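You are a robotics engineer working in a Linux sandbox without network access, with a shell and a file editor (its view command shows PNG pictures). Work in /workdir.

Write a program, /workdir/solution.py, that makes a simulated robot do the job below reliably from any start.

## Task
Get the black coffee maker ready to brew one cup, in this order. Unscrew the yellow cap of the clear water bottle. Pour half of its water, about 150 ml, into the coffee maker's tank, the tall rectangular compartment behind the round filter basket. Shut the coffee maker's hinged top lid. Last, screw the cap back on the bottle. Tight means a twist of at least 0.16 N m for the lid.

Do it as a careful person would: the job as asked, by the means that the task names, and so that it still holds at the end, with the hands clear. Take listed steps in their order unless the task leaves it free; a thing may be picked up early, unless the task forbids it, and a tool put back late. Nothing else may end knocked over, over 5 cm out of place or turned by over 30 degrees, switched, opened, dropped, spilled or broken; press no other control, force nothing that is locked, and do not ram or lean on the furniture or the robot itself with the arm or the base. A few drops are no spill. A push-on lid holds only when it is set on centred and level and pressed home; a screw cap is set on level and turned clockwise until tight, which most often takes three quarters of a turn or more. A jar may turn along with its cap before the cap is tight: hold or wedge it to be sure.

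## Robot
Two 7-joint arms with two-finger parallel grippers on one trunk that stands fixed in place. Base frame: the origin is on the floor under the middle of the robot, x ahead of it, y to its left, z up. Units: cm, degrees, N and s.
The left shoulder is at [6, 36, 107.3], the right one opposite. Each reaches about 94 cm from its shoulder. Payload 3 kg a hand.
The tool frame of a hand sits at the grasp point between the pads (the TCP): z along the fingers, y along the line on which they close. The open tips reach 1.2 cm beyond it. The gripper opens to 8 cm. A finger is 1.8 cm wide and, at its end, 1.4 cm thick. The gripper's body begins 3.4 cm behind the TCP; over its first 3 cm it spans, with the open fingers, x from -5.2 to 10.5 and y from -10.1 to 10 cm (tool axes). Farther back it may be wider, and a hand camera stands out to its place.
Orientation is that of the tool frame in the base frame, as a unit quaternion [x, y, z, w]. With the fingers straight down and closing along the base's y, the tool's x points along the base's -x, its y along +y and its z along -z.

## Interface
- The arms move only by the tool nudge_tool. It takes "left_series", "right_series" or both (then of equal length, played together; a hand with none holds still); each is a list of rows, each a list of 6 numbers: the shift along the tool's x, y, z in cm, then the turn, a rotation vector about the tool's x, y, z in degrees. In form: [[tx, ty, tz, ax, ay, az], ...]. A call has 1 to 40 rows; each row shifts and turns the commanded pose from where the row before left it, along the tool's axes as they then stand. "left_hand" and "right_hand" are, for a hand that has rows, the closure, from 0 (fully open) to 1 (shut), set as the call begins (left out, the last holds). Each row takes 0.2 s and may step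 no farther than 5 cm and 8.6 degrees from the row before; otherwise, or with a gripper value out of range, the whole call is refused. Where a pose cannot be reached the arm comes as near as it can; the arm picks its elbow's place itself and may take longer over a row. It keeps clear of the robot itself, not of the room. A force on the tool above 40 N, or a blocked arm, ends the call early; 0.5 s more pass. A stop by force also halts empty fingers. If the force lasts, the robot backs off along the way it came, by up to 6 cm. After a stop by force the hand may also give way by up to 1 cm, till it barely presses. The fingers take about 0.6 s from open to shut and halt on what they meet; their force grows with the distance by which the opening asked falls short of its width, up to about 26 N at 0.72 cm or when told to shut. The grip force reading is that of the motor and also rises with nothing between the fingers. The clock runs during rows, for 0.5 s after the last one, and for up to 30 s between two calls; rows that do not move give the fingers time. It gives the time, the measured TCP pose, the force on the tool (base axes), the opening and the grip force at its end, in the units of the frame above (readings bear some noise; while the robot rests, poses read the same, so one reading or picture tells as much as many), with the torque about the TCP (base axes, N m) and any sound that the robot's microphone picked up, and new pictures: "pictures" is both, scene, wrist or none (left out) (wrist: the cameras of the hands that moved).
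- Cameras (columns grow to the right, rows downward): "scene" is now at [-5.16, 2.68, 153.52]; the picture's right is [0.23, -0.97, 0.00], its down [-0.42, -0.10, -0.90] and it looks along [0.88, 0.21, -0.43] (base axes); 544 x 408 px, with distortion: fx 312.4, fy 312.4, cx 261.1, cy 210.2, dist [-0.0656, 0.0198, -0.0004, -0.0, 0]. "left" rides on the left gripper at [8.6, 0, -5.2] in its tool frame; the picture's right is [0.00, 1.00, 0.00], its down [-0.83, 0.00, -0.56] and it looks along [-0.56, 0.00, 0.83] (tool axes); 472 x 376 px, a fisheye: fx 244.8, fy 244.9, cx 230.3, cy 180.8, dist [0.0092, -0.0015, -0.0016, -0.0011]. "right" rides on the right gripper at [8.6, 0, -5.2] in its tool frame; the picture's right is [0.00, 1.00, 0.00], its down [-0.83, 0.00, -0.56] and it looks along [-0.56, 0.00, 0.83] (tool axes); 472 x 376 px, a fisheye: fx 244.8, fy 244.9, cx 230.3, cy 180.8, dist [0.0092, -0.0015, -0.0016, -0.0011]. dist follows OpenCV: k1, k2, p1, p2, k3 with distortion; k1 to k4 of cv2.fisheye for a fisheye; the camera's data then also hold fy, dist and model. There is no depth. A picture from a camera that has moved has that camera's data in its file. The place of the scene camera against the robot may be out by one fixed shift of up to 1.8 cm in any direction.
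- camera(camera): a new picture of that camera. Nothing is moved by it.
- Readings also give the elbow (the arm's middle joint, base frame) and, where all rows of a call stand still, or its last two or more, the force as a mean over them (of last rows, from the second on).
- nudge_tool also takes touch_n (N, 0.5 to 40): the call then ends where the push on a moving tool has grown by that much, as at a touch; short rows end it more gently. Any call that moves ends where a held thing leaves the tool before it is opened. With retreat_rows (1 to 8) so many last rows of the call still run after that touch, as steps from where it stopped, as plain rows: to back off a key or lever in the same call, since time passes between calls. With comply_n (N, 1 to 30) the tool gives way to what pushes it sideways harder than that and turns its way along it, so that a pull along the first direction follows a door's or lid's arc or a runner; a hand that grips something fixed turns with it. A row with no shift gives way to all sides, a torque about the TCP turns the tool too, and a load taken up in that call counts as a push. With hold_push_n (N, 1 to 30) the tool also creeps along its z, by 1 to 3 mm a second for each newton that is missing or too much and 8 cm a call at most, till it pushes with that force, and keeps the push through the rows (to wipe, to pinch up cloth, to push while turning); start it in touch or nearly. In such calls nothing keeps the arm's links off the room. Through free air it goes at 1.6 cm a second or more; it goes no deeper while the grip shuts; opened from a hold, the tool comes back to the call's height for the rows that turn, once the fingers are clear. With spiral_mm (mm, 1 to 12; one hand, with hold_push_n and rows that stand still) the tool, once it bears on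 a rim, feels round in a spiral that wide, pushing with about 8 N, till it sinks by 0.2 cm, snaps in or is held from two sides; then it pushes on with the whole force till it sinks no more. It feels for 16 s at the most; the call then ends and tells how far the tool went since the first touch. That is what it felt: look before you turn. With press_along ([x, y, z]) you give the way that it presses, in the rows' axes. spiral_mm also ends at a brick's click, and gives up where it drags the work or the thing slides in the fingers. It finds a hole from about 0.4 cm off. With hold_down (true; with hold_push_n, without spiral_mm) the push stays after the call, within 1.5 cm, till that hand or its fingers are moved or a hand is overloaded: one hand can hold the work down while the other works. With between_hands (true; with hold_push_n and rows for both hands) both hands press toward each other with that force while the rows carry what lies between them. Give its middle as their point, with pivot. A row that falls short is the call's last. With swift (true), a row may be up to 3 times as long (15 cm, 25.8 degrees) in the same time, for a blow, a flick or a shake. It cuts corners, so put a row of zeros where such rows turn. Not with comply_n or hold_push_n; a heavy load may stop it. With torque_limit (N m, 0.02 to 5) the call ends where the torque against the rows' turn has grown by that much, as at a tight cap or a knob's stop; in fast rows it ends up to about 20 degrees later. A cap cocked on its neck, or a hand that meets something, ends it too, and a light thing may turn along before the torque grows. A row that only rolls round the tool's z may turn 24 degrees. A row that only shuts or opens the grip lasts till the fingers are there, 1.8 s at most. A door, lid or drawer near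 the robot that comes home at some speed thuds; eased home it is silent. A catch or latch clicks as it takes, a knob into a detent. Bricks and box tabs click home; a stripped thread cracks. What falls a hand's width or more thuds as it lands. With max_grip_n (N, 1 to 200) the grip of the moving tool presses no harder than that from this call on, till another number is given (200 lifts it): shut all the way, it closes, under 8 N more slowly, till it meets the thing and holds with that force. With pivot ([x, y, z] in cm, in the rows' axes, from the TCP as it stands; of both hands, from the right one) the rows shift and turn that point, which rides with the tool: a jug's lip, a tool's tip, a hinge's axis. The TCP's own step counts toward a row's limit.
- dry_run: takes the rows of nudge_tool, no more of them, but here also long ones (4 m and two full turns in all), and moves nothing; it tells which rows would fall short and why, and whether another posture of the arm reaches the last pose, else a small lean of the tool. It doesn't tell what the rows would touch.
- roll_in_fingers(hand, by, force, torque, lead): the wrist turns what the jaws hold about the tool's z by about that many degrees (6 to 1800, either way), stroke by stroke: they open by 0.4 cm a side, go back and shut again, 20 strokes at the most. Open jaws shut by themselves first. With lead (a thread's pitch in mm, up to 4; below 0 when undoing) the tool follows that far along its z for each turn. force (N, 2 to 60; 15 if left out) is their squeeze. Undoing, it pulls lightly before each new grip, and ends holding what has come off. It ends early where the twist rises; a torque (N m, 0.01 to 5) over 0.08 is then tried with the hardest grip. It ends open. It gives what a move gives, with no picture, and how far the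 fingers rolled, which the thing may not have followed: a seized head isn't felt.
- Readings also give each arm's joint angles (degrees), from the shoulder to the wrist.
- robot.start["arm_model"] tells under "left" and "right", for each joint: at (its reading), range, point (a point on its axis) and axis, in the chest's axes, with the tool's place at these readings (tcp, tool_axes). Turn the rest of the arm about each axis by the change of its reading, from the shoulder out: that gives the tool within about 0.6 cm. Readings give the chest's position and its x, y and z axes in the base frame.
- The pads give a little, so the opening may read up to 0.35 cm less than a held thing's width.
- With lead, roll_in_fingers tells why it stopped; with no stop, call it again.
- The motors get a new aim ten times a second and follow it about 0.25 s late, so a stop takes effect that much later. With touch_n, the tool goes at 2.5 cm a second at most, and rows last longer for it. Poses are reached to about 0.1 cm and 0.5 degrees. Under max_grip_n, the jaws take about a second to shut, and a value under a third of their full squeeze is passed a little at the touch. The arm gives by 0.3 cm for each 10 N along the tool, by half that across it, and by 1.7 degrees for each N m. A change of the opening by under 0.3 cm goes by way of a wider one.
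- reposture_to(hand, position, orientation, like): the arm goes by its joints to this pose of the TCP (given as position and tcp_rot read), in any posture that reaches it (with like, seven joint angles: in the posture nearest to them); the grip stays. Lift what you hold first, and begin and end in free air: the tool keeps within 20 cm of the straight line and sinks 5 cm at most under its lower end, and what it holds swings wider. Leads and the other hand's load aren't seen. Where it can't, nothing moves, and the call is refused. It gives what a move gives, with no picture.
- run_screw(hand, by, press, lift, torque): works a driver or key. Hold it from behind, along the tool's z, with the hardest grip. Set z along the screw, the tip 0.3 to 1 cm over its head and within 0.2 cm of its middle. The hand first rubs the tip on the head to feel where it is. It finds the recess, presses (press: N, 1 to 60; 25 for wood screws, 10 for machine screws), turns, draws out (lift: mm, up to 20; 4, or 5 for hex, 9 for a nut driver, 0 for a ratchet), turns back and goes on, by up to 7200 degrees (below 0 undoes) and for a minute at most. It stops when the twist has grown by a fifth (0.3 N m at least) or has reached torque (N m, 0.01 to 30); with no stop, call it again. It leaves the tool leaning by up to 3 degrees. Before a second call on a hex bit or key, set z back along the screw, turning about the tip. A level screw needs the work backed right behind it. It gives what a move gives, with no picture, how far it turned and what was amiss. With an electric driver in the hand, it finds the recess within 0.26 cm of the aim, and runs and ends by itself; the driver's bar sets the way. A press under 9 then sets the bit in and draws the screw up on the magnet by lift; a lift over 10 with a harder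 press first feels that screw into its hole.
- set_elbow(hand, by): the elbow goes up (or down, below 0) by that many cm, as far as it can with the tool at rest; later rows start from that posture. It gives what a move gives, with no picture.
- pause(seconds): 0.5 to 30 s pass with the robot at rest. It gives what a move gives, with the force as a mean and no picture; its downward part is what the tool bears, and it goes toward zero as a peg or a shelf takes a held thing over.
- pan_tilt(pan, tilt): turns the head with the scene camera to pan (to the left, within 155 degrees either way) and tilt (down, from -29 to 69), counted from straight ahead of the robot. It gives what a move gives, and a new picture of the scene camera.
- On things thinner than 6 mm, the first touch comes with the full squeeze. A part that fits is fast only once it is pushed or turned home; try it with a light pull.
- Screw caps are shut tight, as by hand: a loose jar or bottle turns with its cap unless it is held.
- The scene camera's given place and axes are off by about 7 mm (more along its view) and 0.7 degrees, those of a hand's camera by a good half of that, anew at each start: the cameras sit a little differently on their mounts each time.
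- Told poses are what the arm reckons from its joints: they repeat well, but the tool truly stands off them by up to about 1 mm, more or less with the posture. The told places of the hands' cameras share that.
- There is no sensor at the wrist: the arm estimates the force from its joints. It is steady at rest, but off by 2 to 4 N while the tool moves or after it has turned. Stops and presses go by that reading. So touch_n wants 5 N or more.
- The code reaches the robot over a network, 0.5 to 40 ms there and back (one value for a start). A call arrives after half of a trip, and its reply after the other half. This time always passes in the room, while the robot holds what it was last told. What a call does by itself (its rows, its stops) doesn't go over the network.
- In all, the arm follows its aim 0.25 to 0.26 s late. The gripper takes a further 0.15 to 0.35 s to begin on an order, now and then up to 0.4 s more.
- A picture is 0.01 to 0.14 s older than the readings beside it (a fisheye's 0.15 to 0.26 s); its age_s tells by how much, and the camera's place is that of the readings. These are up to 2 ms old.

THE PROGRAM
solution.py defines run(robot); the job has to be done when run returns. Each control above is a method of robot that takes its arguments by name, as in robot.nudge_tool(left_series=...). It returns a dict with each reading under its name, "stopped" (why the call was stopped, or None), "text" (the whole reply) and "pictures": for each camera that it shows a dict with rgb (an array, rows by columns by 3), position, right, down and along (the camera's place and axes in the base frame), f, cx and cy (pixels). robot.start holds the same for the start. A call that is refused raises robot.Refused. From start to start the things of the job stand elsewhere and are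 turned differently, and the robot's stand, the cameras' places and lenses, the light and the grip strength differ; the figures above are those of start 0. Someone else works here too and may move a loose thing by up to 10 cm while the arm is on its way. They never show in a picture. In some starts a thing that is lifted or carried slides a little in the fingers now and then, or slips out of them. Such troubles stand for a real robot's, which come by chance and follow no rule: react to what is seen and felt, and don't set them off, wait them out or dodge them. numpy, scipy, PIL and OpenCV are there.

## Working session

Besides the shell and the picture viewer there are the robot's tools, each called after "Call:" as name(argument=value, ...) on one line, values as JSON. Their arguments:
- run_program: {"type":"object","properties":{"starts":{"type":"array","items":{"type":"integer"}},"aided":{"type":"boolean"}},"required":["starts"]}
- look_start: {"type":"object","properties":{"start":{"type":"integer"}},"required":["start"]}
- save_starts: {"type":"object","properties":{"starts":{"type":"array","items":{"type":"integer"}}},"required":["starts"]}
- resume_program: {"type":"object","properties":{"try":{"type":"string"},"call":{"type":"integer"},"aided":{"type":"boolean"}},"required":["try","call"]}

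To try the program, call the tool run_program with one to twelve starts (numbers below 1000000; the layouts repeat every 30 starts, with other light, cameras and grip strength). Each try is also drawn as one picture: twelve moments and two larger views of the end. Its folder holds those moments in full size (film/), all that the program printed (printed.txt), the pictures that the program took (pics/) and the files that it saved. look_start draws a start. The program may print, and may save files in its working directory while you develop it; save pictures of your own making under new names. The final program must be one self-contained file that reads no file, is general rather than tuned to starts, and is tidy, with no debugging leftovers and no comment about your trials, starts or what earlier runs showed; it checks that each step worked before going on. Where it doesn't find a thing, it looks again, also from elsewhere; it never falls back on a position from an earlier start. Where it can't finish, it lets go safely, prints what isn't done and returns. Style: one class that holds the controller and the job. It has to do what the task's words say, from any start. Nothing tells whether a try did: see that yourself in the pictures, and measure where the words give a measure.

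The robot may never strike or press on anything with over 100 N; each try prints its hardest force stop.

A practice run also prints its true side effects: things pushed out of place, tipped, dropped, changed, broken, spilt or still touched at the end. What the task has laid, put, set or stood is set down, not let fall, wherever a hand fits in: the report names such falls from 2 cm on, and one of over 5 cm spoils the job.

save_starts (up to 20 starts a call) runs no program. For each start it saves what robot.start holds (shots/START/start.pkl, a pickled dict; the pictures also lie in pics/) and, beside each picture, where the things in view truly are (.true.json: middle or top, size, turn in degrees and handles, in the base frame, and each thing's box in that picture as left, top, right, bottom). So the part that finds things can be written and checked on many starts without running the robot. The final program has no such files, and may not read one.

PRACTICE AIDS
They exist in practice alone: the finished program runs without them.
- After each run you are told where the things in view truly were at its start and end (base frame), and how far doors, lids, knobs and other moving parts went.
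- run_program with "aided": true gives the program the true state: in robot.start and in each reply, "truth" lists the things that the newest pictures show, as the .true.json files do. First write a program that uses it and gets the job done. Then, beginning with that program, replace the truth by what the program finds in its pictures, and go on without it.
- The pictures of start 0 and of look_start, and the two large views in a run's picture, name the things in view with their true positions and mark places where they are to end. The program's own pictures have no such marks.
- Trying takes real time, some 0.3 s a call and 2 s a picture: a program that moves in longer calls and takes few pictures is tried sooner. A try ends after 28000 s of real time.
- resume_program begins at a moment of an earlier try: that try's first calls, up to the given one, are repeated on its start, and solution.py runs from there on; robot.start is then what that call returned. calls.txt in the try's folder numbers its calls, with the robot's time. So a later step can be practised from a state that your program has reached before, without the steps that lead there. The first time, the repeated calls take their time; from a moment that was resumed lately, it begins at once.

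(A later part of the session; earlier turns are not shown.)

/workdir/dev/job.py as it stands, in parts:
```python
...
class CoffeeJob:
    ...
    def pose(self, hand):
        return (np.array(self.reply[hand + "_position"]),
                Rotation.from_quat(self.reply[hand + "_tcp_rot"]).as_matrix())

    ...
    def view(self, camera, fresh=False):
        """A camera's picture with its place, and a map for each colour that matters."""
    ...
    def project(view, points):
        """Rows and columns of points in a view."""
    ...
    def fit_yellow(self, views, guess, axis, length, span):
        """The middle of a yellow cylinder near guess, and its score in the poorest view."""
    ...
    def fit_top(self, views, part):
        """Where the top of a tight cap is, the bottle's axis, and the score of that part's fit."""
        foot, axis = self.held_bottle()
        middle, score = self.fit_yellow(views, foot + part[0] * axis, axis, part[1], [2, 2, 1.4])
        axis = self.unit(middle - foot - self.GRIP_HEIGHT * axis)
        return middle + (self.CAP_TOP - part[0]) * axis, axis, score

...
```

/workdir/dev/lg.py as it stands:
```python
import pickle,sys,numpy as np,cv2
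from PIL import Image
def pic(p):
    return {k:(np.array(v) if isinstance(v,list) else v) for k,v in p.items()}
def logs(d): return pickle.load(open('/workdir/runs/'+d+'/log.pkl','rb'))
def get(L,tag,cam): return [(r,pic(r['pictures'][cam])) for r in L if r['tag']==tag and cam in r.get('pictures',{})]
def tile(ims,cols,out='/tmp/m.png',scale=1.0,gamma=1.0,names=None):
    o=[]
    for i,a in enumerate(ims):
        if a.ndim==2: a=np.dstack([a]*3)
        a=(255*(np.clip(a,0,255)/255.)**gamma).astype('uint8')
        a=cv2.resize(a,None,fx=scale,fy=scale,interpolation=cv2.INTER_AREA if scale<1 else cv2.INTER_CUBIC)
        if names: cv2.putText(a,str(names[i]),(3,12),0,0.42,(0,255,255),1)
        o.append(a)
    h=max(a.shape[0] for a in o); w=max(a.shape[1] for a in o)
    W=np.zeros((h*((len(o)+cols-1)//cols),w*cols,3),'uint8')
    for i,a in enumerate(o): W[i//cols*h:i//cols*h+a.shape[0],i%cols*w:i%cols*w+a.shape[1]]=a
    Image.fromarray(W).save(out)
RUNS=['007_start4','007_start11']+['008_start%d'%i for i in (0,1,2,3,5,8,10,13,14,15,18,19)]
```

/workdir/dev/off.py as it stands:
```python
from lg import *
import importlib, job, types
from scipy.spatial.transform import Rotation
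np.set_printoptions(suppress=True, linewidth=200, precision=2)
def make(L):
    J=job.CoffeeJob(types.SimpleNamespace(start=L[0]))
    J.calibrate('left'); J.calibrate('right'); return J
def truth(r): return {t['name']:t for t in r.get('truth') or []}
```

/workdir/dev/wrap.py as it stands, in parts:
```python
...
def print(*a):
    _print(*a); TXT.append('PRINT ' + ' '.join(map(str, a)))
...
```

Call:
run_program(starts=[15,32,33,35,36,37,39,42,44,46,47,49], aided=true)

```text
start 15: the program ran to its end; ended at 270 s after 89 calls; force stops 0; side effects: none; picture: runs/010_start15/film.png
truly, at the start (base frame, cm): water bottle middle [84.0, -27.7, 102.0], turned 131.0 degrees; coffee maker middle [75.9, 7.0, 106.6], turned -90.0 degrees; coffee maker lid middle [76.1, 16.7, 130.0], turned to 100.0 degrees (shut 0.0, open 100.0)
truly, at the end (base frame, cm): water bottle middle [83.9, -27.8, 102.0], turned 135.0 degrees; coffee maker middle [75.9, 7.0, 106.6], turned -90.0 degrees; coffee maker lid middle [76.1, 7.0, 122.7], turned to -0.0 degrees (shut 0.0, open 100.0); lid middle [83.9, -27.8, 112.4], turned 42.0 degrees; coffee pot middle [70.4, 5.0, 102.7], turned -125.0 degrees
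truly, parts that move: coffee maker lid turns from 0 (shut) to 100 (open) degrees: 100 at the start, -0 to 100 on the way, -0 at the end; coffee maker switch turns from 0 (shut) to 16 (open) degrees: 0 at the start, 0 to 0 on the way, 0 at the end
The water line shows about 143 ml poured.
DEV seat touched 1.23 height 0.59 caught True

start 32: the program ran to its end; ended at 256 s after 77 calls; force stops 0; side effects: none; picture: runs/010_start32/film.png
truly, at the start (base frame, cm): water bottle middle [85.2, -24.8, 102.0], turned 81.0 degrees; coffee maker middle [70.9, 2.0, 106.6], turned -90.0 degrees; coffee maker lid middle [71.1, 11.7, 130.0], turned to 100.0 degrees (shut 0.0, open 100.0)
truly, at the end (base frame, cm): water bottle middle [84.8, -25.0, 102.0], turned 78.0 degrees; coffee maker middle [70.8, 2.0, 106.6], turned -90.0 degrees; coffee maker lid middle [71.1, 2.0, 122.7], turned to -0.0 degrees (shut 0.0, open 100.0); lid middle [84.8, -25.0, 112.4], turned 170.0 degrees; coffee maker plug middle [91.0, -12.0, 93.5], turned -89.0 degrees; coffee maker cord middle [84.8, -8.8, 93.1]; coffee pot middle [65.4, 0.0, 102.7], turned -125.0 degrees
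truly, parts that move: coffee maker lid turns from 0 (shut) to 100 (open) degrees: 100 at the start, -0 to 100 on the way, -0 at the end; coffee maker switch turns from 0 (shut) to 16 (open) degrees: 0 at the start, 0 to 0 on the way, 0 at the end
The water line shows about 156 ml poured.
DEV seat touched 1.19 height 0.52 caught True

start 33: the program ran to its end; ended at 342 s after 125 calls; force stops 1, the hardest at 40 N; side effects: none; picture: runs/010_start33/film.png
truly, at the start (base frame, cm): water bottle middle [83.7, -26.8, 102.0], turned 71.0 degrees; coffee maker middle [70.9, 7.0, 106.6], turned -90.0 degrees; coffee maker lid middle [71.1, 16.7, 130.0], turned to 100.0 degrees (shut 0.0, open 100.0)
truly, at the end (base frame, cm): water bottle middle [83.7, -26.8, 102.0], turned 77.0 degrees; coffee maker middle [70.9, 7.0, 106.6], turned -90.0 degrees; coffee maker lid middle [71.1, 7.0, 122.7], turned to -0.0 degrees (shut 0.0, open 100.0); lid middle [83.7, -26.8, 112.4], turned -16.0 degrees; coffee pot middle [65.4, 4.9, 102.7], turned -125.0 degrees
truly, parts that move: coffee maker lid turns from 0 (shut) to 100 (open) degrees: 100 at the start, -0 to 100 on the way, -0 at the end; coffee maker switch turns from 0 (shut) to 16 (open) degrees: 0 at the start, 0 to 0 on the way, 0 at the end
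The water line shows about 164 ml poured.
Setback: stopped in row 10 (left hand): the force on the tool passed its limit at 40 N (the readings are from after the stop) (hand on the other arm); the commanded pose is now the measured one
DEV seat touched 1.05 height 0.38 caught True

start 35: the program ran to its end; ended at 236 s after 77 calls; force stops 0; side effects: none; picture: runs/010_start35/film.png
truly, at the start (base frame, cm): water bottle middle [58.1, -30.3, 102.0], turned 168.0 degrees; coffee maker middle [70.9, 2.0, 106.6], turned -90.0 degrees; coffee maker lid middle [71.1, 11.7, 130.0], turned to 100.0 degrees (shut 0.0, open 100.0); lid middle [58.1, -30.3, 112.4], turned 168.0 degrees
truly, at the end (base frame, cm): water bottle middle [58.1, -30.4, 102.0], turned 166.0 degrees; coffee maker middle [70.9, 2.0, 106.6], turned -90.0 degrees; coffee maker lid middle [71.1, 2.0, 122.7], turned to -0.0 degrees (shut 0.0, open 100.0); lid middle [58.1, -30.4, 112.4], turned 77.0 degrees; coffee pot middle [65.4, 0.0, 102.7], turned -125.0 degrees
truly, parts that move: coffee maker lid turns from 0 (shut) to 100 (open) degrees: 100 at the start, -0 to 100 on the way, -0 at the end; coffee maker switch turns from 0 (shut) to 16 (open) degrees: 0 at the start, 0 to 0 on the way, -0 at the end
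The water line shows about 149 ml poured.
DEV seat touched 0.97 height 0.33 caught True

start 36: the program ran to its end; ended at 233 s after 77 calls; force stops 0; side effects: none; picture: runs/010_start36/film.png
truly, at the start (base frame, cm): water bottle middle [69.7, -15.5, 102.0], turned 36.0 degrees; coffee maker middle [65.9, 12.0, 106.6], turned -90.0 degrees; coffee maker lid middle [66.1, 21.7, 130.0], turned to 100.0 degrees (shut 0.0, open 100.0)
truly, at the end (base frame, cm): water bottle middle [69.8, -15.4, 102.0], turned 33.0 degrees; coffee maker middle [65.9, 12.0, 106.6], turned -90.0 degrees; coffee maker lid middle [66.1, 12.0, 122.7], turned to -0.0 degrees (shut 0.0, open 100.0); lid middle [69.8, -15.4, 112.4], turned -56.0 degrees; coffee pot middle [60.4, 10.0, 102.7], turned -125.0 degrees; coffee maker plug middle [86.0, -2.0, 93.5], turned -89.0 degrees
truly, parts that move: coffee maker lid turns from 0 (shut) to 100 (open) degrees: 100 at the start, -0 to 100 on the way, -0 at the end; coffee maker switch turns from 0 (shut) to 16 (open) degrees: 0 at the start, 0 to 0 on the way, 0 at the end
The water line shows about 145 ml poured.
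DEV seat touched 1.00 height 0.33 caught True

start 37: the program ran to its end; ended at 302 s after 99 calls; force stops 0; side effects: none; picture: runs/010_start37/film.png
truly, at the start (base frame, cm): water bottle middle [76.1, -22.2, 102.0], turned -140.0 degrees; coffee maker middle [70.9, 7.0, 106.6], turned -90.0 degrees; coffee maker lid middle [71.1, 16.7, 130.0], turned to 100.0 degrees (shut 0.0, open 100.0)
truly, at the end (base frame, cm): water bottle middle [76.0, -22.1, 102.0], turned -139.0 degrees; coffee maker middle [70.9, 7.0, 106.6], turned -90.0 degrees; coffee maker lid middle [71.1, 7.0, 122.7], turned to -0.0 degrees (shut 0.0, open 100.0); lid middle [76.0, -22.1, 112.4], turned 140.0 degrees; coffee pot middle [65.4, 4.9, 102.7], turned -125.0 degrees
truly, parts that move: coffee maker lid turns from 0 (shut) to 100 (open) degrees: 100 at the start, -0 to 100 on the way, -0 at the end; coffee maker switch turns from 0 (shut) to 16 (open) degrees: 0 at the start, 0 to 0 on the way, 0 at the end
The water line shows about 144 ml poured.
DEV seat touched 1.27 height 0.59 caught True

start 39: the program ran to its end; ended at 285 s after 89 calls; force stops 0; side effects: none; picture: runs/010_start39/film.png
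truly, at the start (base frame, cm): water bottle middle [64.2, -25.2, 102.0], turned 108.0 degrees; coffee maker middle [70.9, 12.0, 106.6], turned -90.0 degrees; coffee maker lid middle [71.1, 21.7, 130.0], turned to 100.0 degrees (shut 0.0, open 100.0); lid middle [64.2, -25.2, 112.4], turned 108.0 degrees
truly, at the end (base frame, cm): water bottle middle [64.1, -25.1, 102.0], turned 110.0 degrees; coffee maker middle [70.9, 12.0, 106.6], turned -90.0 degrees; coffee maker lid middle [71.1, 12.0, 122.7], turned to -0.0 degrees (shut 0.0, open 100.0); lid middle [64.1, -25.1, 112.4], turned -158.0 degrees; coffee pot middle [65.4, 10.0, 102.7], turned -125.0 degrees
truly, parts that move: coffee maker lid turns from 0 (shut) to 100 (open) degrees: 100 at the start, -0 to 100 on the way, -0 at the end; coffee maker switch turns from 0 (shut) to 16 (open) degrees: 0 at the start, 0 to 0 on the way, 0 at the end
The water line shows about 157 ml poured.
DEV seat touched 0.99 height 0.32 caught True

start 42: the program ran to its end; ended at 247 s after 77 calls; force stops 0; side effects: none; picture: runs/010_start42/film.png
truly, at the start (base frame, cm): water bottle middle [83.8, -21.3, 102.0], turned -103.0 degrees; coffee maker middle [70.9, 7.0, 106.6], turned -90.0 degrees; coffee maker lid middle [71.1, 16.7, 130.0], turned to 100.0 degrees (shut 0.0, open 100.0)
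truly, at the end (base frame, cm): water bottle middle [83.9, -21.1, 102.0], turned -100.0 degrees; coffee maker middle [70.9, 7.0, 106.6], turned -90.0 degrees; coffee maker lid middle [71.1, 7.0, 122.7], turned to -0.0 degrees (shut 0.0, open 100.0); lid middle [83.9, -21.1, 112.4], turned 166.0 degrees; coffee maker plug middle [91.0, -7.1, 93.5], turned -89.0 degrees; coffee maker cord middle [84.8, -3.8, 93.1]; coffee pot middle [65.4, 4.9, 102.7], turned -125.0 degrees
truly, parts that move: coffee maker lid turns from 0 (shut) to 100 (open) degrees: 100 at the start, -0 to 100 on the way, -0 at the end; coffee maker switch turns from 0 (shut) to 16 (open) degrees: 0 at the start, 0 to 0 on the way, 0 at the end
The water line shows about 143 ml poured.
DEV seat touched 1.12 height 0.45 caught True

start 44: the program ran to its end; ended at 241 s after 77 calls; force stops 0; side effects: none; picture: runs/010_start44/film.png
truly, at the start (base frame, cm): water bottle middle [75.9, -9.1, 102.0], turned -84.0 degrees; coffee maker middle [65.9, 12.0, 106.6], turned -90.0 degrees; coffee maker lid middle [66.1, 21.7, 130.0], turned to 100.0 degrees (shut 0.0, open 100.0)
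truly, at the end (base frame, cm): water bottle middle [75.8, -9.3, 102.0], turned -86.0 degrees; coffee maker middle [65.8, 12.0, 106.6], turned -90.0 degrees; coffee maker lid middle [66.1, 12.0, 122.7], turned to -0.0 degrees (shut 0.0, open 100.0); lid middle [75.8, -9.3, 112.4], turned -174.0 degrees; coffee maker plug middle [86.0, -2.1, 93.5], turned -89.0 degrees; coffee maker cord middle [79.8, 1.2, 93.1]; coffee pot middle [60.4, 10.0, 102.7], turned -125.0 degrees
truly, parts that move: coffee maker lid turns from 0 (shut) to 100 (open) degrees: 100 at the start, -0 to 100 on the way, -0 at the end; coffee maker switch turns from 0 (shut) to 16 (open) degrees: 0 at the start, 0 to 0 on the way, 0 at the end
The water line shows about 158 ml poured.
DEV seat touched 1.07 height 0.38 caught True

start 46: the program ran to its end; ended at 337 s after 96 calls; force stops 0; side effects: none; picture: runs/010_start46/film.png
truly, at the start (base frame, cm): water bottle middle [83.9, -15.3, 102.0], turned -118.0 degrees; coffee maker middle [70.9, 12.0, 106.6], turned -90.0 degrees; coffee maker lid middle [71.1, 21.7, 130.0], turned to 100.0 degrees (shut 0.0, open 100.0)
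truly, at the end (base frame, cm): water bottle middle [83.8, -15.3, 102.0], turned -125.0 degrees; coffee maker middle [70.9, 12.0, 106.6], turned -90.0 degrees; coffee maker lid middle [71.1, 12.0, 122.7], turned to -0.0 degrees (shut 0.0, open 100.0); lid middle [83.8, -15.3, 112.4], turned -33.0 degrees; coffee maker plug middle [91.0, -2.1, 93.5], turned -89.0 degrees; coffee maker cord middle [84.8, 1.2, 93.1]; coffee pot middle [65.4, 9.9, 102.7], turned -125.0 degrees
truly, parts that move: coffee maker lid turns from 0 (shut) to 100 (open) degrees: 100 at the start, -0 to 100 on the way, -0 at the end; coffee maker switch turns from 0 (shut) to 16 (open) degrees: 0 at the start, 0 to 0 on the way, 0 at the end
The water line shows about 150 ml poured.
DEV seat touched 1.17 height 1.04 caught False
DEV seat touched 1.16 height 1.11 caught False
DEV seat touched 1.16 height 0.51 caught True

start 47: the program ran to its end; ended at 231 s after 76 calls; force stops 0; side effects: none; picture: runs/010_start47/film.png
truly, at the start (base frame, cm): water bottle middle [76.8, -25.7, 102.0], turned 27.0 degrees; coffee maker middle [70.9, 7.0, 106.6], turned -90.0 degrees; coffee maker lid middle [71.1, 16.7, 130.0], turned to 100.0 degrees (shut 0.0, open 100.0)
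truly, at the end (base frame, cm): water bottle middle [76.7, -25.8, 102.0], turned 23.0 degrees; coffee maker middle [70.9, 7.0, 106.6], turned -90.0 degrees; coffee maker lid middle [71.1, 7.0, 122.7], turned to -0.0 degrees (shut 0.0, open 100.0); lid middle [76.7, -25.8, 112.4], turned -66.0 degrees; coffee pot middle [65.4, 5.0, 102.7], turned -125.0 degrees
truly, parts that move: coffee maker lid turns from 0 (shut) to 100 (open) degrees: 100 at the start, -0 to 100 on the way, -0 at the end; coffee maker switch turns from 0 (shut) to 16 (open) degrees: 0 at the start, 0 to 0 on the way, 0 at the end
The water line shows about 154 ml poured.
DEV seat touched 0.17 height 0.17 caught False

start 49: the program ran to its end; ended at 273 s after 90 calls; force stops 0; side effects: none; picture: runs/010_start49/film.png
truly, at the start (base frame, cm): water bottle middle [84.6, -9.6, 102.0], turned -86.0 degrees; coffee maker middle [70.9, 12.0, 106.6], turned -90.0 degrees; coffee maker lid middle [71.1, 21.7, 130.0], turned to 100.0 degrees (shut 0.0, open 100.0)
truly, at the end (base frame, cm): water bottle middle [84.6, -9.6, 102.0], turned -92.0 degrees; coffee maker middle [70.9, 12.0, 106.6], turned -90.0 degrees; coffee maker lid middle [71.1, 12.0, 122.7], turned to -0.0 degrees (shut 0.0, open 100.0); lid middle [84.6, -9.6, 112.4], turned -2.0 degrees; coffee maker plug middle [91.0, -2.1, 93.5], turned -89.0 degrees; coffee maker cord middle [84.8, 1.2, 93.1]; coffee pot middle [65.4, 9.9, 102.7], turned -125.0 degrees
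truly, parts that move: coffee maker lid turns from 0 (shut) to 100 (open) degrees: 100 at the start, -0 to 100 on the way, -0 at the end; coffee maker switch turns from 0 (shut) to 16 (open) degrees: 0 at the start, 0 to 0 on the way, 0 at the end
The water line shows about 148 ml poured.
DEV seat touched 1.19 height 0.53 caught True
```

```bash
cd /workdir/runs; grep -n -B22 -A8 "PRINT Setback" 010_start33/trace.txt | cut -c1-200; echo; grep "seat_cap\|fit_top\|cap_depth" 010_start46/trace.txt | cut -c1-210; grep -h "rolled" 010_*/trace.txt | grep -v unscrew | cut -c1-200
```

```text
86-56 t154 pour_half R [ 80.99  -6.57 126.78] g6.17 F5 in[ 0.93 -0.03  0.42] tilt92
87-57 t159 pour_half R [ 81.93 -11.9  117.64] g6.17 F3 in[ 1.06 -0.02  0.44] tilt31
88-      water_level -> 4.92
89-PRINT The water line shows about 164 ml poured.
90-      next_tilt -> None
91-58 t162 pour_half>end_pour R [ 78.85 -19.31 109.16] g6.17 F2 in[1.1  0.01 0.42] tilt1
92-      slip -> 0.02
93-59 t164 pour_half>end_pour>stand_bottle R [ 78.87 -19.35 103.92] g6.17 F2 in[ 1.07 -0.08  0.38] tilt1
94-60 t166 pour_half>end_pour>stand_bottle>touch R [ 78.88 -19.29 103.21] g6.17 F1 in[ 1.06 -0.06  0.4 ] tilt1 {'stopped': 'stopped in row 8 (right hand): the force on the tool changed by as muc', 'st
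95-61 t167 shut_lid>left_to_post L [ 42.96  24.98 133.62] g7.98 F4
96-      fit_machine -> [70.75  6.75 91.6   0.  ]
97-      lid_angle -> 95
98-62 t171 shut_lid L [ 64.01  23.82 132.06] g0.00 F3
99-63 t176 shut_lid L [ 64.05   4.48 126.88] g0.00 F2
100-64 t181 shut_lid>touch L [ 63.98   3.84 124.82] g0.00 F2 {'stopped': 'stopped in row 18 (left hand): the force on the tool changed by as muc', 'heard': 'thud', 'stopped in row 18 (left hand)': 'th
101-65 t183 shut_lid L [ 44.89   3.71 129.94] g0.00 F2
102-66 t186 shut_lid>left_to_post L [ 42.94  25.   133.57] g7.96 F2
103-      lid_angle -> 0
104-67 t190 screw_cap_on>pick_cap>find_cap>left_to_work L [ 54.6   -9.84 121.02] g7.96 F3
105-68 t190 screw_cap_on>pick_cap>find_cap>spot_cap>view {'taken': ''}
106-      spot_cap -> [ 60.4  -16.    92.25]
107-69 t192 screw_cap_on>pick_cap L [ 60.07 -16.18  97.92] g7.96 F4 in[-0.35  0.85  5.9 ] tilt0 {'stopped': 'stopped in row 10 (left hand): the force on the tool passed its limit ', 'stops so far': '1
108:PRINT Setback: stopped in row 10 (left hand): the force on the tool passed its limit at 40 N (the readings are from after the stop) (hand on the other arm); the commanded pose is now the measured 
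109-      cap_depth -> None
110-70 t194 let_go>set_grip L [ 60.06 -16.16  97.96] g7.96 F3 in[-0.37  0.8   5.95] tilt0 {'stops so far': '1, the hardest at 40 N'}
111-71 t195 let_go>back_off L [ 60.03 -16.08 101.96] g7.96 F3 {'stops so far': '1, the hardest at 40 N'}
112-72 t197 let_go>left_to_work L [ 54.61 -10.05 121.06] g7.96 F3 {'stops so far': '1, the hardest at 40 N'}
113-73 t197 let_go>stand_bottle>slip>view {'taken': ''}
114-      slip -> 0.16
115-74 t198 let_go>stand_bottle R [ 79.43 -20.06 104.15] g6.15 F4 in[ 1.   -0.02  0.36] tilt1 {'stops so far': '1, the hardest at 40 N'}
116-75 t201 let_go>stand_bottle>touch R [ 79.45 -20.03 103.11] g6.15 F3 in[0.95 0.02 0.41] tilt1 {'stopped': 'stopped in row 11 (right hand): the force on the tool changed by as mu', 'stops so far': '

      fit_top -> ([ 54.23  -5.59 113.04], [-0.14  0.11  0.98], 0.84)
      cap_depth -> 0.12
      cap_depth -> -0.02
59 t178 screw_cap_on>seat_cap>look_at_top L [ 53.68  -4.96 117.93] g3.04 F1 in[-0.33 -0.02  0.55] tilt10
60 t182 screw_cap_on>seat_cap>look_at_top L [ 53.66  -5.   117.96] g3.04 F3 in[-0.36 -0.01  0.63] tilt10
      fit_top -> ([ 54.25  -5.67 112.95], [-0.14  0.1   0.99], 0.42)
      cap_depth -> -0.10
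61 t184 screw_cap_on>seat_cap L [ 54.02  -5.44 114.7 ] g3.04 F2 in[-0.36  0.04  0.57] tilt10 up1.66 rel358
62 t187 screw_cap_on>seat_cap L [ 54.12  -5.61 114.02] g3.04 F1 in[-0.31 -0.04  0.58] tilt9 up0.95 rel358 {'stopped': 'stopped in row 13 (left hand): the force on the tool changed by as muc', 'stopped in row 13
63 t204 screw_cap_on>seat_cap L [ 54.56  -5.87 113.97] g3.04 F9 in[-0.31  0.03  0.63] tilt9 up0.85 rel0 {'the left tool went since the first touch': '[0.46, -0.26, -0.02]'}
64 t206 screw_cap_on>seat_cap>back_off L [ 54.27  -5.72 116.73] g3.04 F2 in[-0.34 -0.01  0.59] tilt9
65 t209 screw_cap_on>seat_cap>look_at_top L [ 53.66  -4.98 117.94] g3.04 F2 in[-0.36  0.01  0.65] tilt10
66 t213 screw_cap_on>seat_cap>look_at_top L [ 53.66  -4.99 117.99] g3.04 F1 in[-0.31  0.06  0.55] tilt10
      fit_top -> ([ 54.38  -5.55 112.99], [-0.12  0.11  0.99], 0.42)
      cap_depth -> -0.10
67 t215 screw_cap_on>seat_cap L [ 54.14  -5.35 114.73] g3.04 F1 in[-0.34  0.05  0.6 ] tilt10 up1.66 rel359
68 t218 screw_cap_on>seat_cap L [ 54.28  -5.48 114.04] g3.04 F1 in[-0.29  0.04  0.59] tilt9 up0.95 rel0 {'stopped': 'stopped in row 13 (left hand): the force on the tool changed by as muc', 'stopped in row 13 (
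69 t235 screw_cap_on>seat_cap L [ 54.7   -5.72 114.07] g3.04 F7 in[-0.32 -0.02  0.63] tilt9 up0.93 rel2 {'the left tool went since the first touch': '[0.45, -0.25, 0.04]'}
70 t236 screw_cap_on>seat_cap>back_off L [ 54.46  -5.5  116.74] g3.04 F2 in[-0.36 -0.01  0.6 ] tilt9
71 t240 screw_cap_on>seat_cap>look_at_top L [ 53.71  -4.99 117.84] g3.04 F2 in[-0.33  0.03  0.55] tilt10
72 t244 screw_cap_on>seat_cap>look_at_top L [ 53.66  -4.97 117.96] g3.04 F1 in[-0.3   0.05  0.62] tilt10
      fit_top -> ([ 54.61  -5.07 112.9 ], [-0.1   0.16  0.98], 0.41)
      cap_depth -> -0.05
73 t246 screw_cap_on>seat_cap L [ 54.    -4.4  114.69] g3.04 F1 in[-0.31 -0.    0.66] tilt10 up1.70 rel1
74 t249 screw_cap_on>seat_cap L [ 54.16  -4.65 113.91] g3.04 F1 in[-0.32  0.06  0.57] tilt10 up0.97 rel1 {'stopped': 'stopped in row 13 (left hand): the force on the tool changed by as muc', 'stopped in row 13 
75 t264 screw_cap_on>seat_cap L [ 54.58  -4.71 113.3 ] g3.04 F2 in[-0.34  0.03  0.57] tilt11 up0.34 rel2 {'stopped': 'stopped in row 5 (left hand): it sank and bears again, or is held from', 'the left tool went
76 t266 screw_cap_on>seat_cap L [ 54.58  -4.7  113.3 ] g4.84 F2 in[-0.35  0.02  0.57] tilt11 up0.34 rel2
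77 t267 screw_cap_on>seat_cap>back_off L [ 54.58  -4.71 113.3 ] g4.84 F2 in[-0.34  0.03  0.57] tilt11 up0.34 rel2
      fit_top -> ([ 54.73  -4.91 113.08], [-0.1   0.17  0.98], 0.81)
78 t242 screw_cap_on L [ 59.61 -10.43 113.11] g4.79 F1 in[-0.01  0.09  0.64] tilt10 up-0.01 rel267 {'stopped': 'the twist at the wrist rose to the torque asked for', 'fingers rolled': '261.0', 'stroke
66 t228 screw_cap_on L [ 55.24 -15.08 113.2 ] g4.79 F1 in[-0.   -0.01  0.71] tilt10 up0.02 rel93 {'stopped': 'the twist at the wrist rose to the torque asked for', 'fingers rolled': '270.0', 'strokes'
114 t313 screw_cap_on L [ 55.9  -10.92 113.23] g4.79 F2 in[ 0.02 -0.    0.74] tilt10 up-0.01 rel269 {'stopped': 'the twist at the wrist rose to the torque asked for', 'stops so far': '1, the hardest a
66 t209 screw_cap_on L [ 55.96 -15.69 113.19] g4.75 F1 in[-0.01  0.05  0.71] tilt10 up0.02 rel270 {'stopped': 'the twist at the wrist rose to the torque asked for', 'fingers rolled': '271.0', 'strokes
66 t206 screw_cap_on L [ 50.38  -5.57 113.19] g4.80 F1 in[0.15 0.04 0.69] tilt9 up-0.01 rel271 {'stopped': 'the twist at the wrist rose to the torque asked for', 'fingers rolled': '270.0', 'strokes': 
81 t263 screw_cap_on L [ 54.86 -10.58 113.46] g4.73 F4 in[0.11 0.13 0.97] tilt11 up-0.05 rel279 {'stopped': 'the twist at the wrist rose to the torque asked for', 'fingers rolled': '270.0', 'strokes':
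70 t245 screw_cap_on L [ 55.68  -6.01 113.32] g4.80 F3 in[-0.    0.02  0.83] tilt10 up-0.01 rel92 {'stopped': 'the twist at the wrist rose to the torque asked for', 'fingers rolled': '270.0', 'strokes
66 t221 screw_cap_on L [ 55.4  -10.65 113.27] g4.77 F2 in[-0.01 -0.05  0.79] tilt10 up0.00 rel267 {'stopped': 'the twist at the wrist rose to the torque asked for', 'fingers rolled': '270.0', 'strokes
66 t212 screw_cap_on L [ 50.95  -5.11 113.14] g4.79 F1 in[-0.07 -0.14  0.65] tilt11 up0.04 rel272 {'stopped': 'the twist at the wrist rose to the torque asked for', 'fingers rolled': '260.0', 'strokes
78 t295 screw_cap_on L [ 54.8   -5.1  113.12] g4.75 F3 in[ 0.22 -0.04  0.69] tilt11 up-0.02 rel93 {'stopped': 'the twist at the wrist rose to the torque asked for', 'fingers rolled': '260.0', 'strokes
65 t203 screw_cap_on L [ 55.97 -10.47 113.16] g4.69 F2 in[-0.12 -0.06  0.69] tilt10 up0.02 rel271 {'stopped': 'the twist at the wrist rose to the torque asked for', 'fingers rolled': '270.0', 'strokes
73 t234 screw_cap_on L [ 55.21  -6.07 113.34] g4.77 F4 in[ 0.17 -0.11  0.82] tilt10 up0.01 rel91 {'stopped': 'the twist at the wrist rose to the torque asked for', 'fingers rolled': '270.0', 'strokes'
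```

View /workdir/runs/010_start33/film.png

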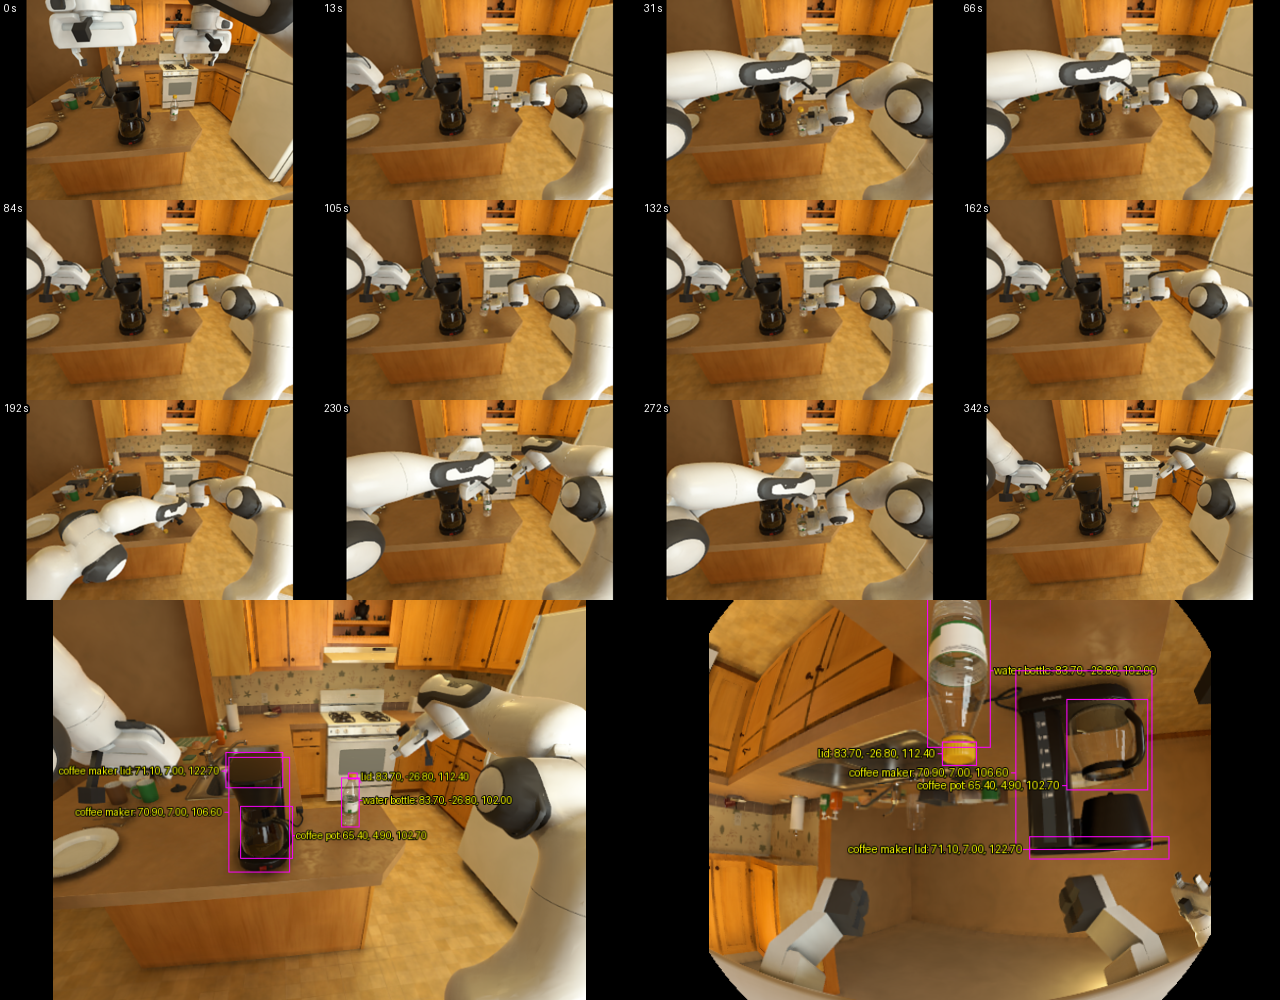

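```bash
cd /workdir/runs; sed -n 24,50p 010_start33/trace.txt | cut -c1-170; grep -c "thud" 010_*/trace.txt | tr '\n' ' '; grep -h "heard" 010_*/trace.txt | awk '{print $3}' | sort | uniq -c; grep "pick_cap" 010_start46/trace.txt -A1 | cut -c1-150 | head -24;  for d in 010_*; do echo $d $(grep "spot_cap ->" $d/trace.txt | head -1) $(grep "lay_cap>set_grip" $d/trace.txt | cut -d' ' -f4-20) ; done
```

```text
      fit_top -> ([ 55.58 -11.06 113.24], [-0.15  0.1   0.98], 0.85)
16 t38 unscrew_cap L [ 55.55 -11.09 113.23] g8.00 F3 in[-0.05  0.15  0.76] tilt10 up0.00 rel0
17 t58 unscrew_cap L [ 55.53 -10.93 114.08] g3.07 F3 in[ 0.1  -0.02  0.79] tilt11 up0.82 rel281 {'stopped': 'it has come off its thread and is still held', 'fingers rolle
18 t59 unscrew_cap>back_off L [ 54.98 -10.54 117.99] g3.07 F3 in[ 0.2  -0.03  0.81] tilt11
      fit_yellow -> ([0.   0.   0.97], 0.86)
      cap_depth -> 0.32
19 t60 unscrew_cap>lay_cap>left_to_work L [ 54.66  -9.86 121.1 ] g3.07 F3 in[ 0.14 -0.07  0.82] tilt11
20 t62 unscrew_cap>lay_cap>rest_bottle>move_bottle>lift_bottle R [ 58.29 -13.82 105.57] g6.28 F5 in[ 1.   -0.01  0.52] tilt0
      slip -> 0.06
21 t66 unscrew_cap>lay_cap>rest_bottle>move_bottle R [ 78.81 -19.45 105.53] g6.28 F6 in[ 1.07 -0.01  0.45] tilt1
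      slip -> 0.08
      slip -> 0.08
22 t67 unscrew_cap>lay_cap>rest_bottle>move_bottle>stand_bottle R [ 78.76 -19.31 103.94] g6.28 F3 in[ 1.07 -0.02  0.52] tilt1
23 t69 unscrew_cap>lay_cap>rest_bottle>move_bottle>stand_bottle>touch R [ 78.84 -19.32 103.19] g6.28 F3 in[1.02 0.06 0.5 ] tilt1 {'stopped': 'stopped in row 9 (right hand
24 t72 unscrew_cap>lay_cap L [ 58.54 -13.52  94.43] g3.04 F2 in[0.16 0.03 1.03] tilt0
25 t75 unscrew_cap>lay_cap>touch L [ 58.53 -13.53  93.04] g3.04 F1 in[0.14 0.03 0.94] tilt0 {'stopped': 'stopped in row 13 (left hand): the force on the tool changed by a
26 t77 unscrew_cap>lay_cap>set_grip L [ 58.51 -13.48  93.03] g7.98 F1 in[ 0.3  -2.43  1.05] tilt0
27 t78 unscrew_cap>lay_cap>back_off L [ 58.48 -13.45  97.98] g7.98 F1 in[ 0.22 -2.37  5.99] tilt0
28 t81 pour_half>left_to_post>left_to_work L [ 54.67  -9.99 121.14] g7.98 F1
29 t84 pour_half>left_to_post L [ 43.05  25.04 133.53] g7.98 F4
      fit_machine -> [70.5  7.  91.6  0. ]
30 t86 pour_half>lift_bottle R [ 78.81 -19.36 105.66] g6.28 F4 in[1.1  0.01 0.46] tilt1
      slip -> 0.08
31 t90 pour_half R [ 81.87 -11.91 117.59] g6.19 F6 in[1.12 0.06 0.6 ] tilt29
      next_tilt -> 91.20
      slip -> 0.22
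32 t90 pour_half>machine_moved>view {'taken': ''}
010_start15/trace.txt:0 010_start32/trace.txt:0 010_start33/trace.txt:1 010_start35/trace.txt:0 010_start36/trace.txt:1 010_start37/trace.txt:1 010_start39/trace.txt:0 010_start42/trace.txt:0 010_start44/trace.txt:1 010_start46/trace.txt:1 010_start47/trace.txt:1 010_start49/trace.txt:1       7 shut_lid>touch
45 t155 screw_cap_on>pick_cap>find_cap>left_to_work L [ 53.17  -4.61 121.1 ] g7.96 F2
46 t155 screw_cap_on>pick_cap>find_cap>spot_cap>view {'taken': ''}
      spot_cap -> [57.26 -8.06 92.03]
47 t157 screw_cap_on>pick_cap L [57.24 -8.16 96.98] g7.96 F1 in[-0.17  0.25  4.98] tilt0
      fit_yellow -> ([56.99 -8.01 92.03], 0.95)
48 t159 screw_cap_on>pick_cap L [56.99 -7.97 93.48] g7.96 F2 in[-0.19 -0.1   1.48] tilt0
49 t161 screw_cap_on>pick_cap>touch L [57.01 -7.98 92.58] g7.96 F1 in[-0.19 -0.08  0.58] tilt0 {'stopped': 'stopped in row 10 (left hand): the force o
50 t161 screw_cap_on>pick_cap>view {'taken': ''}
      fit_yellow -> ([56.96 -8.04 92.03], 0.96)
51 t162 screw_cap_on>pick_cap L [56.89 -8.1  92.68] g7.96 F2 in[-0.36 -0.08  0.68] tilt0
52 t164 screw_cap_on>pick_cap L [56.9  -8.09 92.68] g3.04 F2 in[-0.28 -0.01  0.58] tilt0
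53 t166 screw_cap_on>pick_cap>back_off L [56.91 -8.07 94.25] g3.04 F1 in[-0.26 -0.01  0.65] tilt0
      fit_yellow -> ([0.   0.   0.63], 0.93)
--
54 t168 screw_cap_on>pick_cap>left_to_work L [ 53.07  -4.48 120.9 ] g3.04 F1 in[-0.35  0.01  0.61] tilt10
55 t170 screw_cap_on>brace_bottle>move_bottle>lift_bottle R [ 77.22 -14.72 105.41] g6.27 F3 in[ 0.73 -0.05  0.5 ] tilt0
010_start15 spot_cap -> [ 62.46 -13.36 92.35] L [ 62.6 -12.89 92.54] g8.01 F1 in[ 0.01 -0.01 0.54] tilt0
010_start32 spot_cap -> [ 57.53 -18.94 92.15] L [ 57.57 -18.21 92.7 ] g8.00 F2 in[ 0.11 -0.03 0.7 ] tilt0
010_start33 spot_cap -> [ 60.4 -16. 92.25] L [ 58.51 -13.48 93.03] g7.98 F1 in[ 0.3 -2.43 1.05] tilt0
010_start35 spot_cap -> [ 59.2 -18.9 91.8] L [ 58.5 -18.52 92.75] g7.97 F1 in[-0.09 -0.05 0.75] tilt0
010_start36 spot_cap -> [53.03 -8.39 91.95] L [53.03 -7.96 92.81] g8.00 F1 in[-0.02 0.06 0.81] tilt0
010_start37 spot_cap -> [ 57.53 -13.89 92.1 ] L [ 57.59 -13.51 92.77] g8.01 F1 in[0.06 0.06 0.77] tilt0
010_start39 spot_cap -> [58.3 -8.6 92. ] L [58.51 -8.5 92.8 ] g8.00 F1 in[0.01 0.01 0.8 ] tilt0
010_start42 spot_cap -> [ 58.05 -13.35 92.08] L [ 58.25 -13.19 92.76] g7.97 F2 in[-0.03 -0.05 0.76] tilt0
010_start44 spot_cap -> [53.3 -8.35 91.92] L [53.53 -8.25 92.78] g7.98 F2 in[-0.01 0.06 0.78] tilt0
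010_start46 spot_cap -> [57.26 -8.06 92.03] L [57.12 -7.91 92.72] g8.00 F1 in[-0.07 -0.05 0.72] tilt0
010_start47 spot_cap -> [ 58.9 -13.6 92.08] L [ 58.48 -13.47 92.8 ] g8.01 F1 in[0.08 0.03 0.8 ] tilt0
010_start49 spot_cap -> [58.08 -9.19 91.88] L [57.85 -8.5 92.88] g7.96 F1 in[0.11 0.1 0.88] tilt0
```

```bash
cd /workdir/dev; cat > t9.py <<'E'
from off import *
import glob
Z=job.Z
for d in sorted(glob.glob('/workdir/runs/010_*')):
    d=d.split('/')[-1]; L=logs(d); J=job.CoffeeJob(types.SimpleNamespace(start=L[0])); o=[]
    for i,r in enumerate(L):
        if r['tag'].endswith('pick_cap>view'):
            J.__dict__.update(r['state']); J.reply=r; p,R=J.pose('left'); c=np.mean([truth(q)['lid']['centre'] for q in L[i-2:i+2]],0)
            m,s=J.fit_yellow([J.view('left')],np.r_[c[:2],p[2]-0.55],Z,1.3,[1,1,0]); o.append('pick err%s'%((m-c)@R))
        if r['tag'].endswith('look_at_top') and L[i-1]['tag']==r['tag'] and len(o)<3:
            J.__dict__.update(r['state']); vs=[]
            for q in L[i-1:i+1]: J.reply=q; vs.append(J.view('left'))
            ring='seat' in r['tag']; p,R=J.pose('left')
            top,ax,s=J.fit_top(vs,J.RING if ring else J.CAP_AND_RING)
            T=truth(r)
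            if ring:
                k=next(q for q in L[i:] if q['tag'].endswith('seat_cap>back_off') and q['left_finger_gap']>4)
                c=np.array(truth(k)['lid']['centre'])+0.33*ax
            else: c=np.array(T['lid']['centre'])+0.65*ax
            o.append('%s err%s %.2f'%('ring' if ring else 'cap',(top-c)@R,s))
    print(d[4:],J.mount['left'],' | '.join(o))
print(T['water bottle'])
# counter outline from the scene camera
r=L[1]; J.reply=r; p=pic(r['pictures']['scene']); tile([p['rgb']],1,scale=2.0); print(p['position'],J.machine)
E
python3 t9.py
```

```text
start15 [-0.21  0.21 -0.29] cap err[ 0.04 -0.09  0.23] 0.89 | pick err[ 0.27  0.01 -0.03] | ring err[ 0.01 -0.12  0.31] 0.37
start32 [ 0.01  0.22 -0.42] cap err[ 0.1  -0.04  0.11] 0.85 | pick err[ 0.18  0.05 -0.05] | ring err[ 0.18 -0.34  0.15] 0.40
start33 [-0.3   0.22  0.66] cap err[ 0.05 -0.1  -0.12] 0.85 | pick err[ 0.23  0.   -0.11] | ring err[ 0.21 -0.3  -0.08] 0.59
start35 [-0.53 -0.51  0.51] cap err[ 0.07 -0.06 -0.  ] 0.83 | pick err[ 0.15  0.06 -0.03] | ring err[ 0.1  -0.29 -0.  ] 0.44
start36 [ 0.53 -0.03  0.21] cap err[ 0.03 -0.1  -0.07] 0.83 | pick err[ 0.2   0.01 -0.13] | ring err[ 0.12 -0.17 -0.03] 0.40
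start37 [ 0.06 -0.16  0.03] cap err[ 0.07 -0.03  0.01] 0.81 | pick err[ 0.27 -0.   -0.09] | ring err[0.2  0.22 0.07] 0.32
start39 [-0.3   0.12  0.12] cap err[ 0.06 -0.05 -0.08] 0.85 | pick err[ 0.21  0.07 -0.08] | ring err[ 0.08 -0.2  -0.09] 0.45
start42 [ 0.16  0.04 -0.21] cap err[0.02 0.05 0.01] 0.89 | pick err[ 0.16  0.01 -0.14] | ring err[-0.02  0.11  0.04] 0.44
start44 [ 0.38 -0.43  0.14] cap err[ 0.05  0.05 -0.05] 0.83 | pick err[ 0.11 -0.01 -0.09] | ring err[-0.   -0.15 -0.04] 0.48
start46 [-0.27  0.67  0.67] cap err[ 0.1  -0.02  0.09] 0.84 | pick err[ 0.25  0.07 -0.03] | ring err[ 0.03 -0.92  0.17] 0.42
start47 [-0.45  0.16 -0.34] cap err[ 0.08  0.07 -0.04] 0.76 | pick err[ 0.11  0.03 -0.13] | ring err[ 0.1   0.06 -0.17] 0.39
start49 [0.07 0.45 0.87] cap err[-0.05 -0.04 -0.01] 0.82 | pick err[ 0.23 -0.09 -0.18] | ring err[ 0.08 -0.23  0.  ] 0.46
{'name': 'water bottle', 'centre': [56.4, -7.3, 102.3], 'size': [6.4, 6.4, 21.3], 'yaw': -91.0, 'tilt': 10, 'foot_top_z': [91.0, 113.5]}
[ -5.13  -0.99 152.67] [70.75 11.75 91.22 -1.25]
```

View /tmp/m.png

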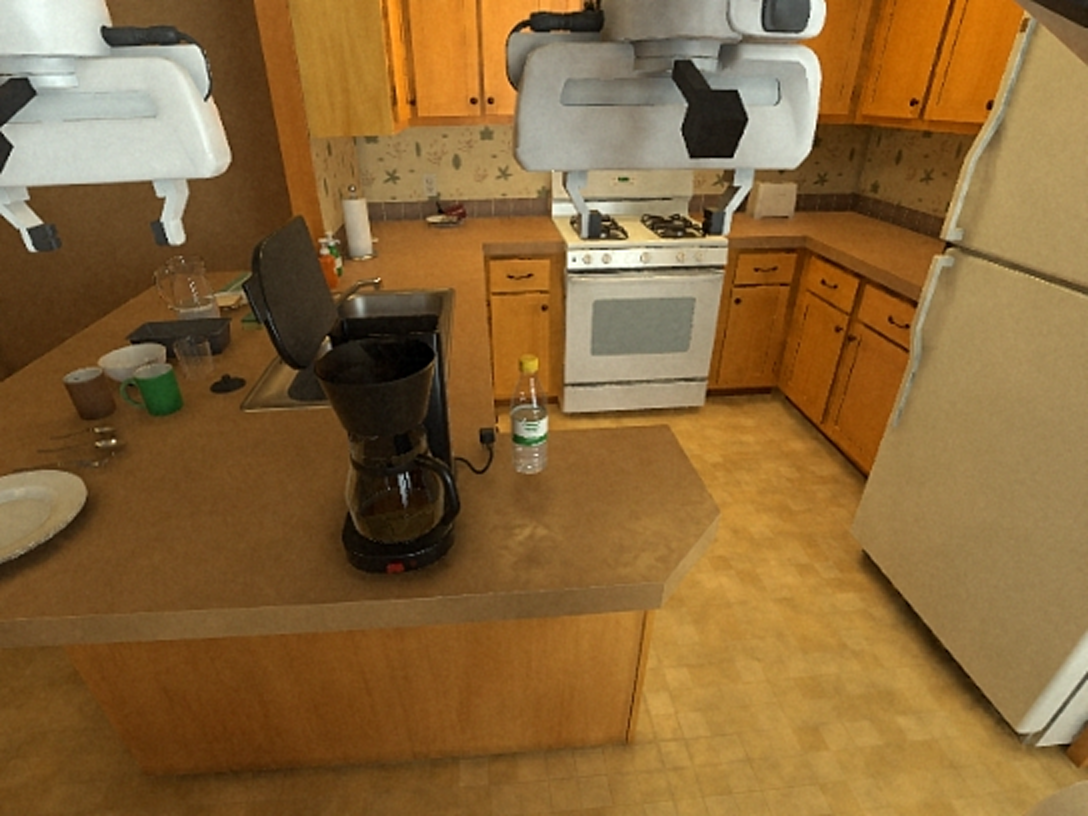

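```bash
cd /workdir/dev; cat kin.py | head -70; cat > t10.py <<'E'
from off import *
from scipy.optimize import least_squares
L=logs('010_start49'); J=job.CoffeeJob(types.SimpleNamespace(start=L[0])); J.reply=L[1]; v=J.view('scene')
for px in [(665,583),(718,512),(667,424),(497,432),(0,620),(530,466)]:
    f=lambda q: np.array(J.project(v,np.array([q[0],q[1],91.4])))-np.array(px[::-1])/2
    print(px,least_squares(f,[70,0]).x-[70.9,12])
E
python3 t10.py
```

```text
import pickle, numpy as np
from scipy.spatial.transform import Rotation as Ro
D=pickle.load(open('/workdir/shots/0/start.pkl','rb'))
CH=np.array([0,0,107.3])
def rot(ax,a):
    ax=np.array(ax,float); return Ro.from_rotvec(ax/np.linalg.norm(ax)*np.radians(a)).as_matrix()
def rod(ax,a):
    K=np.array([[0,-ax[2],ax[1]],[ax[2],0,-ax[0]],[-ax[1],ax[0],0]]); a=np.radians(a)
    return np.eye(3)+np.sin(a)*K+(1-np.cos(a))*K@K
class Arm:
    def __init__(s,h):
        m=D['arm_model'][h]; s.at=np.array(m['at']); s.rg=np.array(m['range']); s.pt=np.array(m['point'])+CH
        s.ax=np.array(m['axis']); s.ax/=np.linalg.norm(s.ax,axis=1)[:,None]; s.tcp=np.array(m['tcp'])+CH; s.R=np.array(m['tool_axes']).T
    def fk(s,q):
        R=np.eye(3); t=np.zeros(3); P=[];A=[]
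        for i in range(7):
            p=R@s.pt[i]+t; a=R@s.ax[i]; P.append(p);A.append(a)
            Q=rod(a,q[i]-s.at[i]); R=Q@R; t=Q@(t-p)+p
        return R@s.tcp+t,R@s.R,np.array(P),np.array(A)
    def ik(s,p,R,q0,it=100,center=0.0):
        q=np.array(q0,float)
        mid=s.rg.mean(1); half=(s.rg[:,1]-s.rg[:,0])/2
        for k in range(it):
            pp,RR,P,A=s.fk(q)
            e=np.r_[(p-pp)/20,Ro.from_matrix(R@RR.T).as_rotvec()]
            if np.linalg.norm(e)<1e-4 and (center==0 or k>20): break
            J=np.vstack([np.cross(A,pp-P).T/20,A.T])
            Ji=J.T@np.linalg.inv(J@J.T+1e-3*np.eye(6))
            dq=Ji@e
            if center and k<it-10 and k<20:
                g=-center*((q-mid)/half)**3
                dq+=g-Ji@J@g
            dq*=min(1,0.3/max(1e-9,np.abs(dq).max()))
            q=np.clip(q+np.degrees(dq),s.rg[:,0],s.rg[:,1])
        return q,np.linalg.norm(e[:3])*20+np.degrees(np.linalg.norm(e[3:]))/5
    def margin(s,q): return np.minimum(q-s.rg[:,0],s.rg[:,1]-q)
def frame(z,x):
    z=np.array(z,float); z/=np.linalg.norm(z); x=np.array(x,float); x=x-z*(x@z); x/=np.linalg.norm(x)
    return np.c_[x,np.cross(z,x),z]
def track(arm,q,poses,center=0.02):
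    out=[]
    for p1,R1 in poses:
        p0,R0,_,_=arm.fk(q); rv=Ro.from_matrix(R1@R0.T).as_rotvec()
        n=int(max(np.linalg.norm(p1-p0)/4,np.degrees(np.linalg.norm(rv))/8,1))+1
        we=0;wm=999
        for i in range(1,n+1):
            q,e=arm.ik(p0+(p1-p0)*i/n,Ro.from_rotvec(rv*i/n).as_matrix()@R0,q,it=40,center=center)
            we=max(we,e); wm=min(wm,arm.margin(q).min())
        P=arm.fk(q)[2]
        print(np.round(p1),'q',np.round(q),'err %.2f margin %.0f'%(we,wm),'elbow',np.round(P[3]),'wrist',np.round(P[5]))
    return q
if __name__=='__main__':
    np.set_printoptions(suppress=True,linewidth=200)
    r=Arm('right'); l=Arm('left')
    def side(yaw,pitch,up=1):
        z=[np.cos(np.radians(yaw))*np.cos(np.radians(pitch)),np.sin(np.radians(yaw))*np.cos(np.radians(pitch)),-np.sin(np.radians(pitch))]
        return frame(z,[0,0,up])
    for up in (1,-1):
      for pitch in (0,20):
        print('up',up,'pitch',pitch)
        for b in [(55,-9),(58,-30),(86,-16),(83,-6),(85,-28)]:
            yaw=np.degrees(np.arctan2(b[1]+36,b[0]-6))+10
            best=None
            for k in range(15):
                q0=np.random.uniform(r.rg[:,0],r.rg[:,1])
                q,e=r.ik(np.array([*b,103.]),side(yaw,pitch,up),q0,center=0.1)
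                if e<0.05:
                    for _ in range(5): q,e=r.ik(np.array([*b,103.]),side(yaw,pitch,up),q,center=0.1)
                    P=r.fk(q)[2]
                    if P[3][2]>107 and (best is None or r.margin(q).min()>best[0]): best=(r.margin(q).min(),q,P)
(665, 583) [-18.41 -38.62]
(718, 512) [ -3.58 -52.29]
(667, 424) [ 25.72 -52.55]
(497, 432) [ 25.62 -16.76]
(0, 620) [-18.24  53.53]
(530, 466) [ 12.8  -22.27]
```

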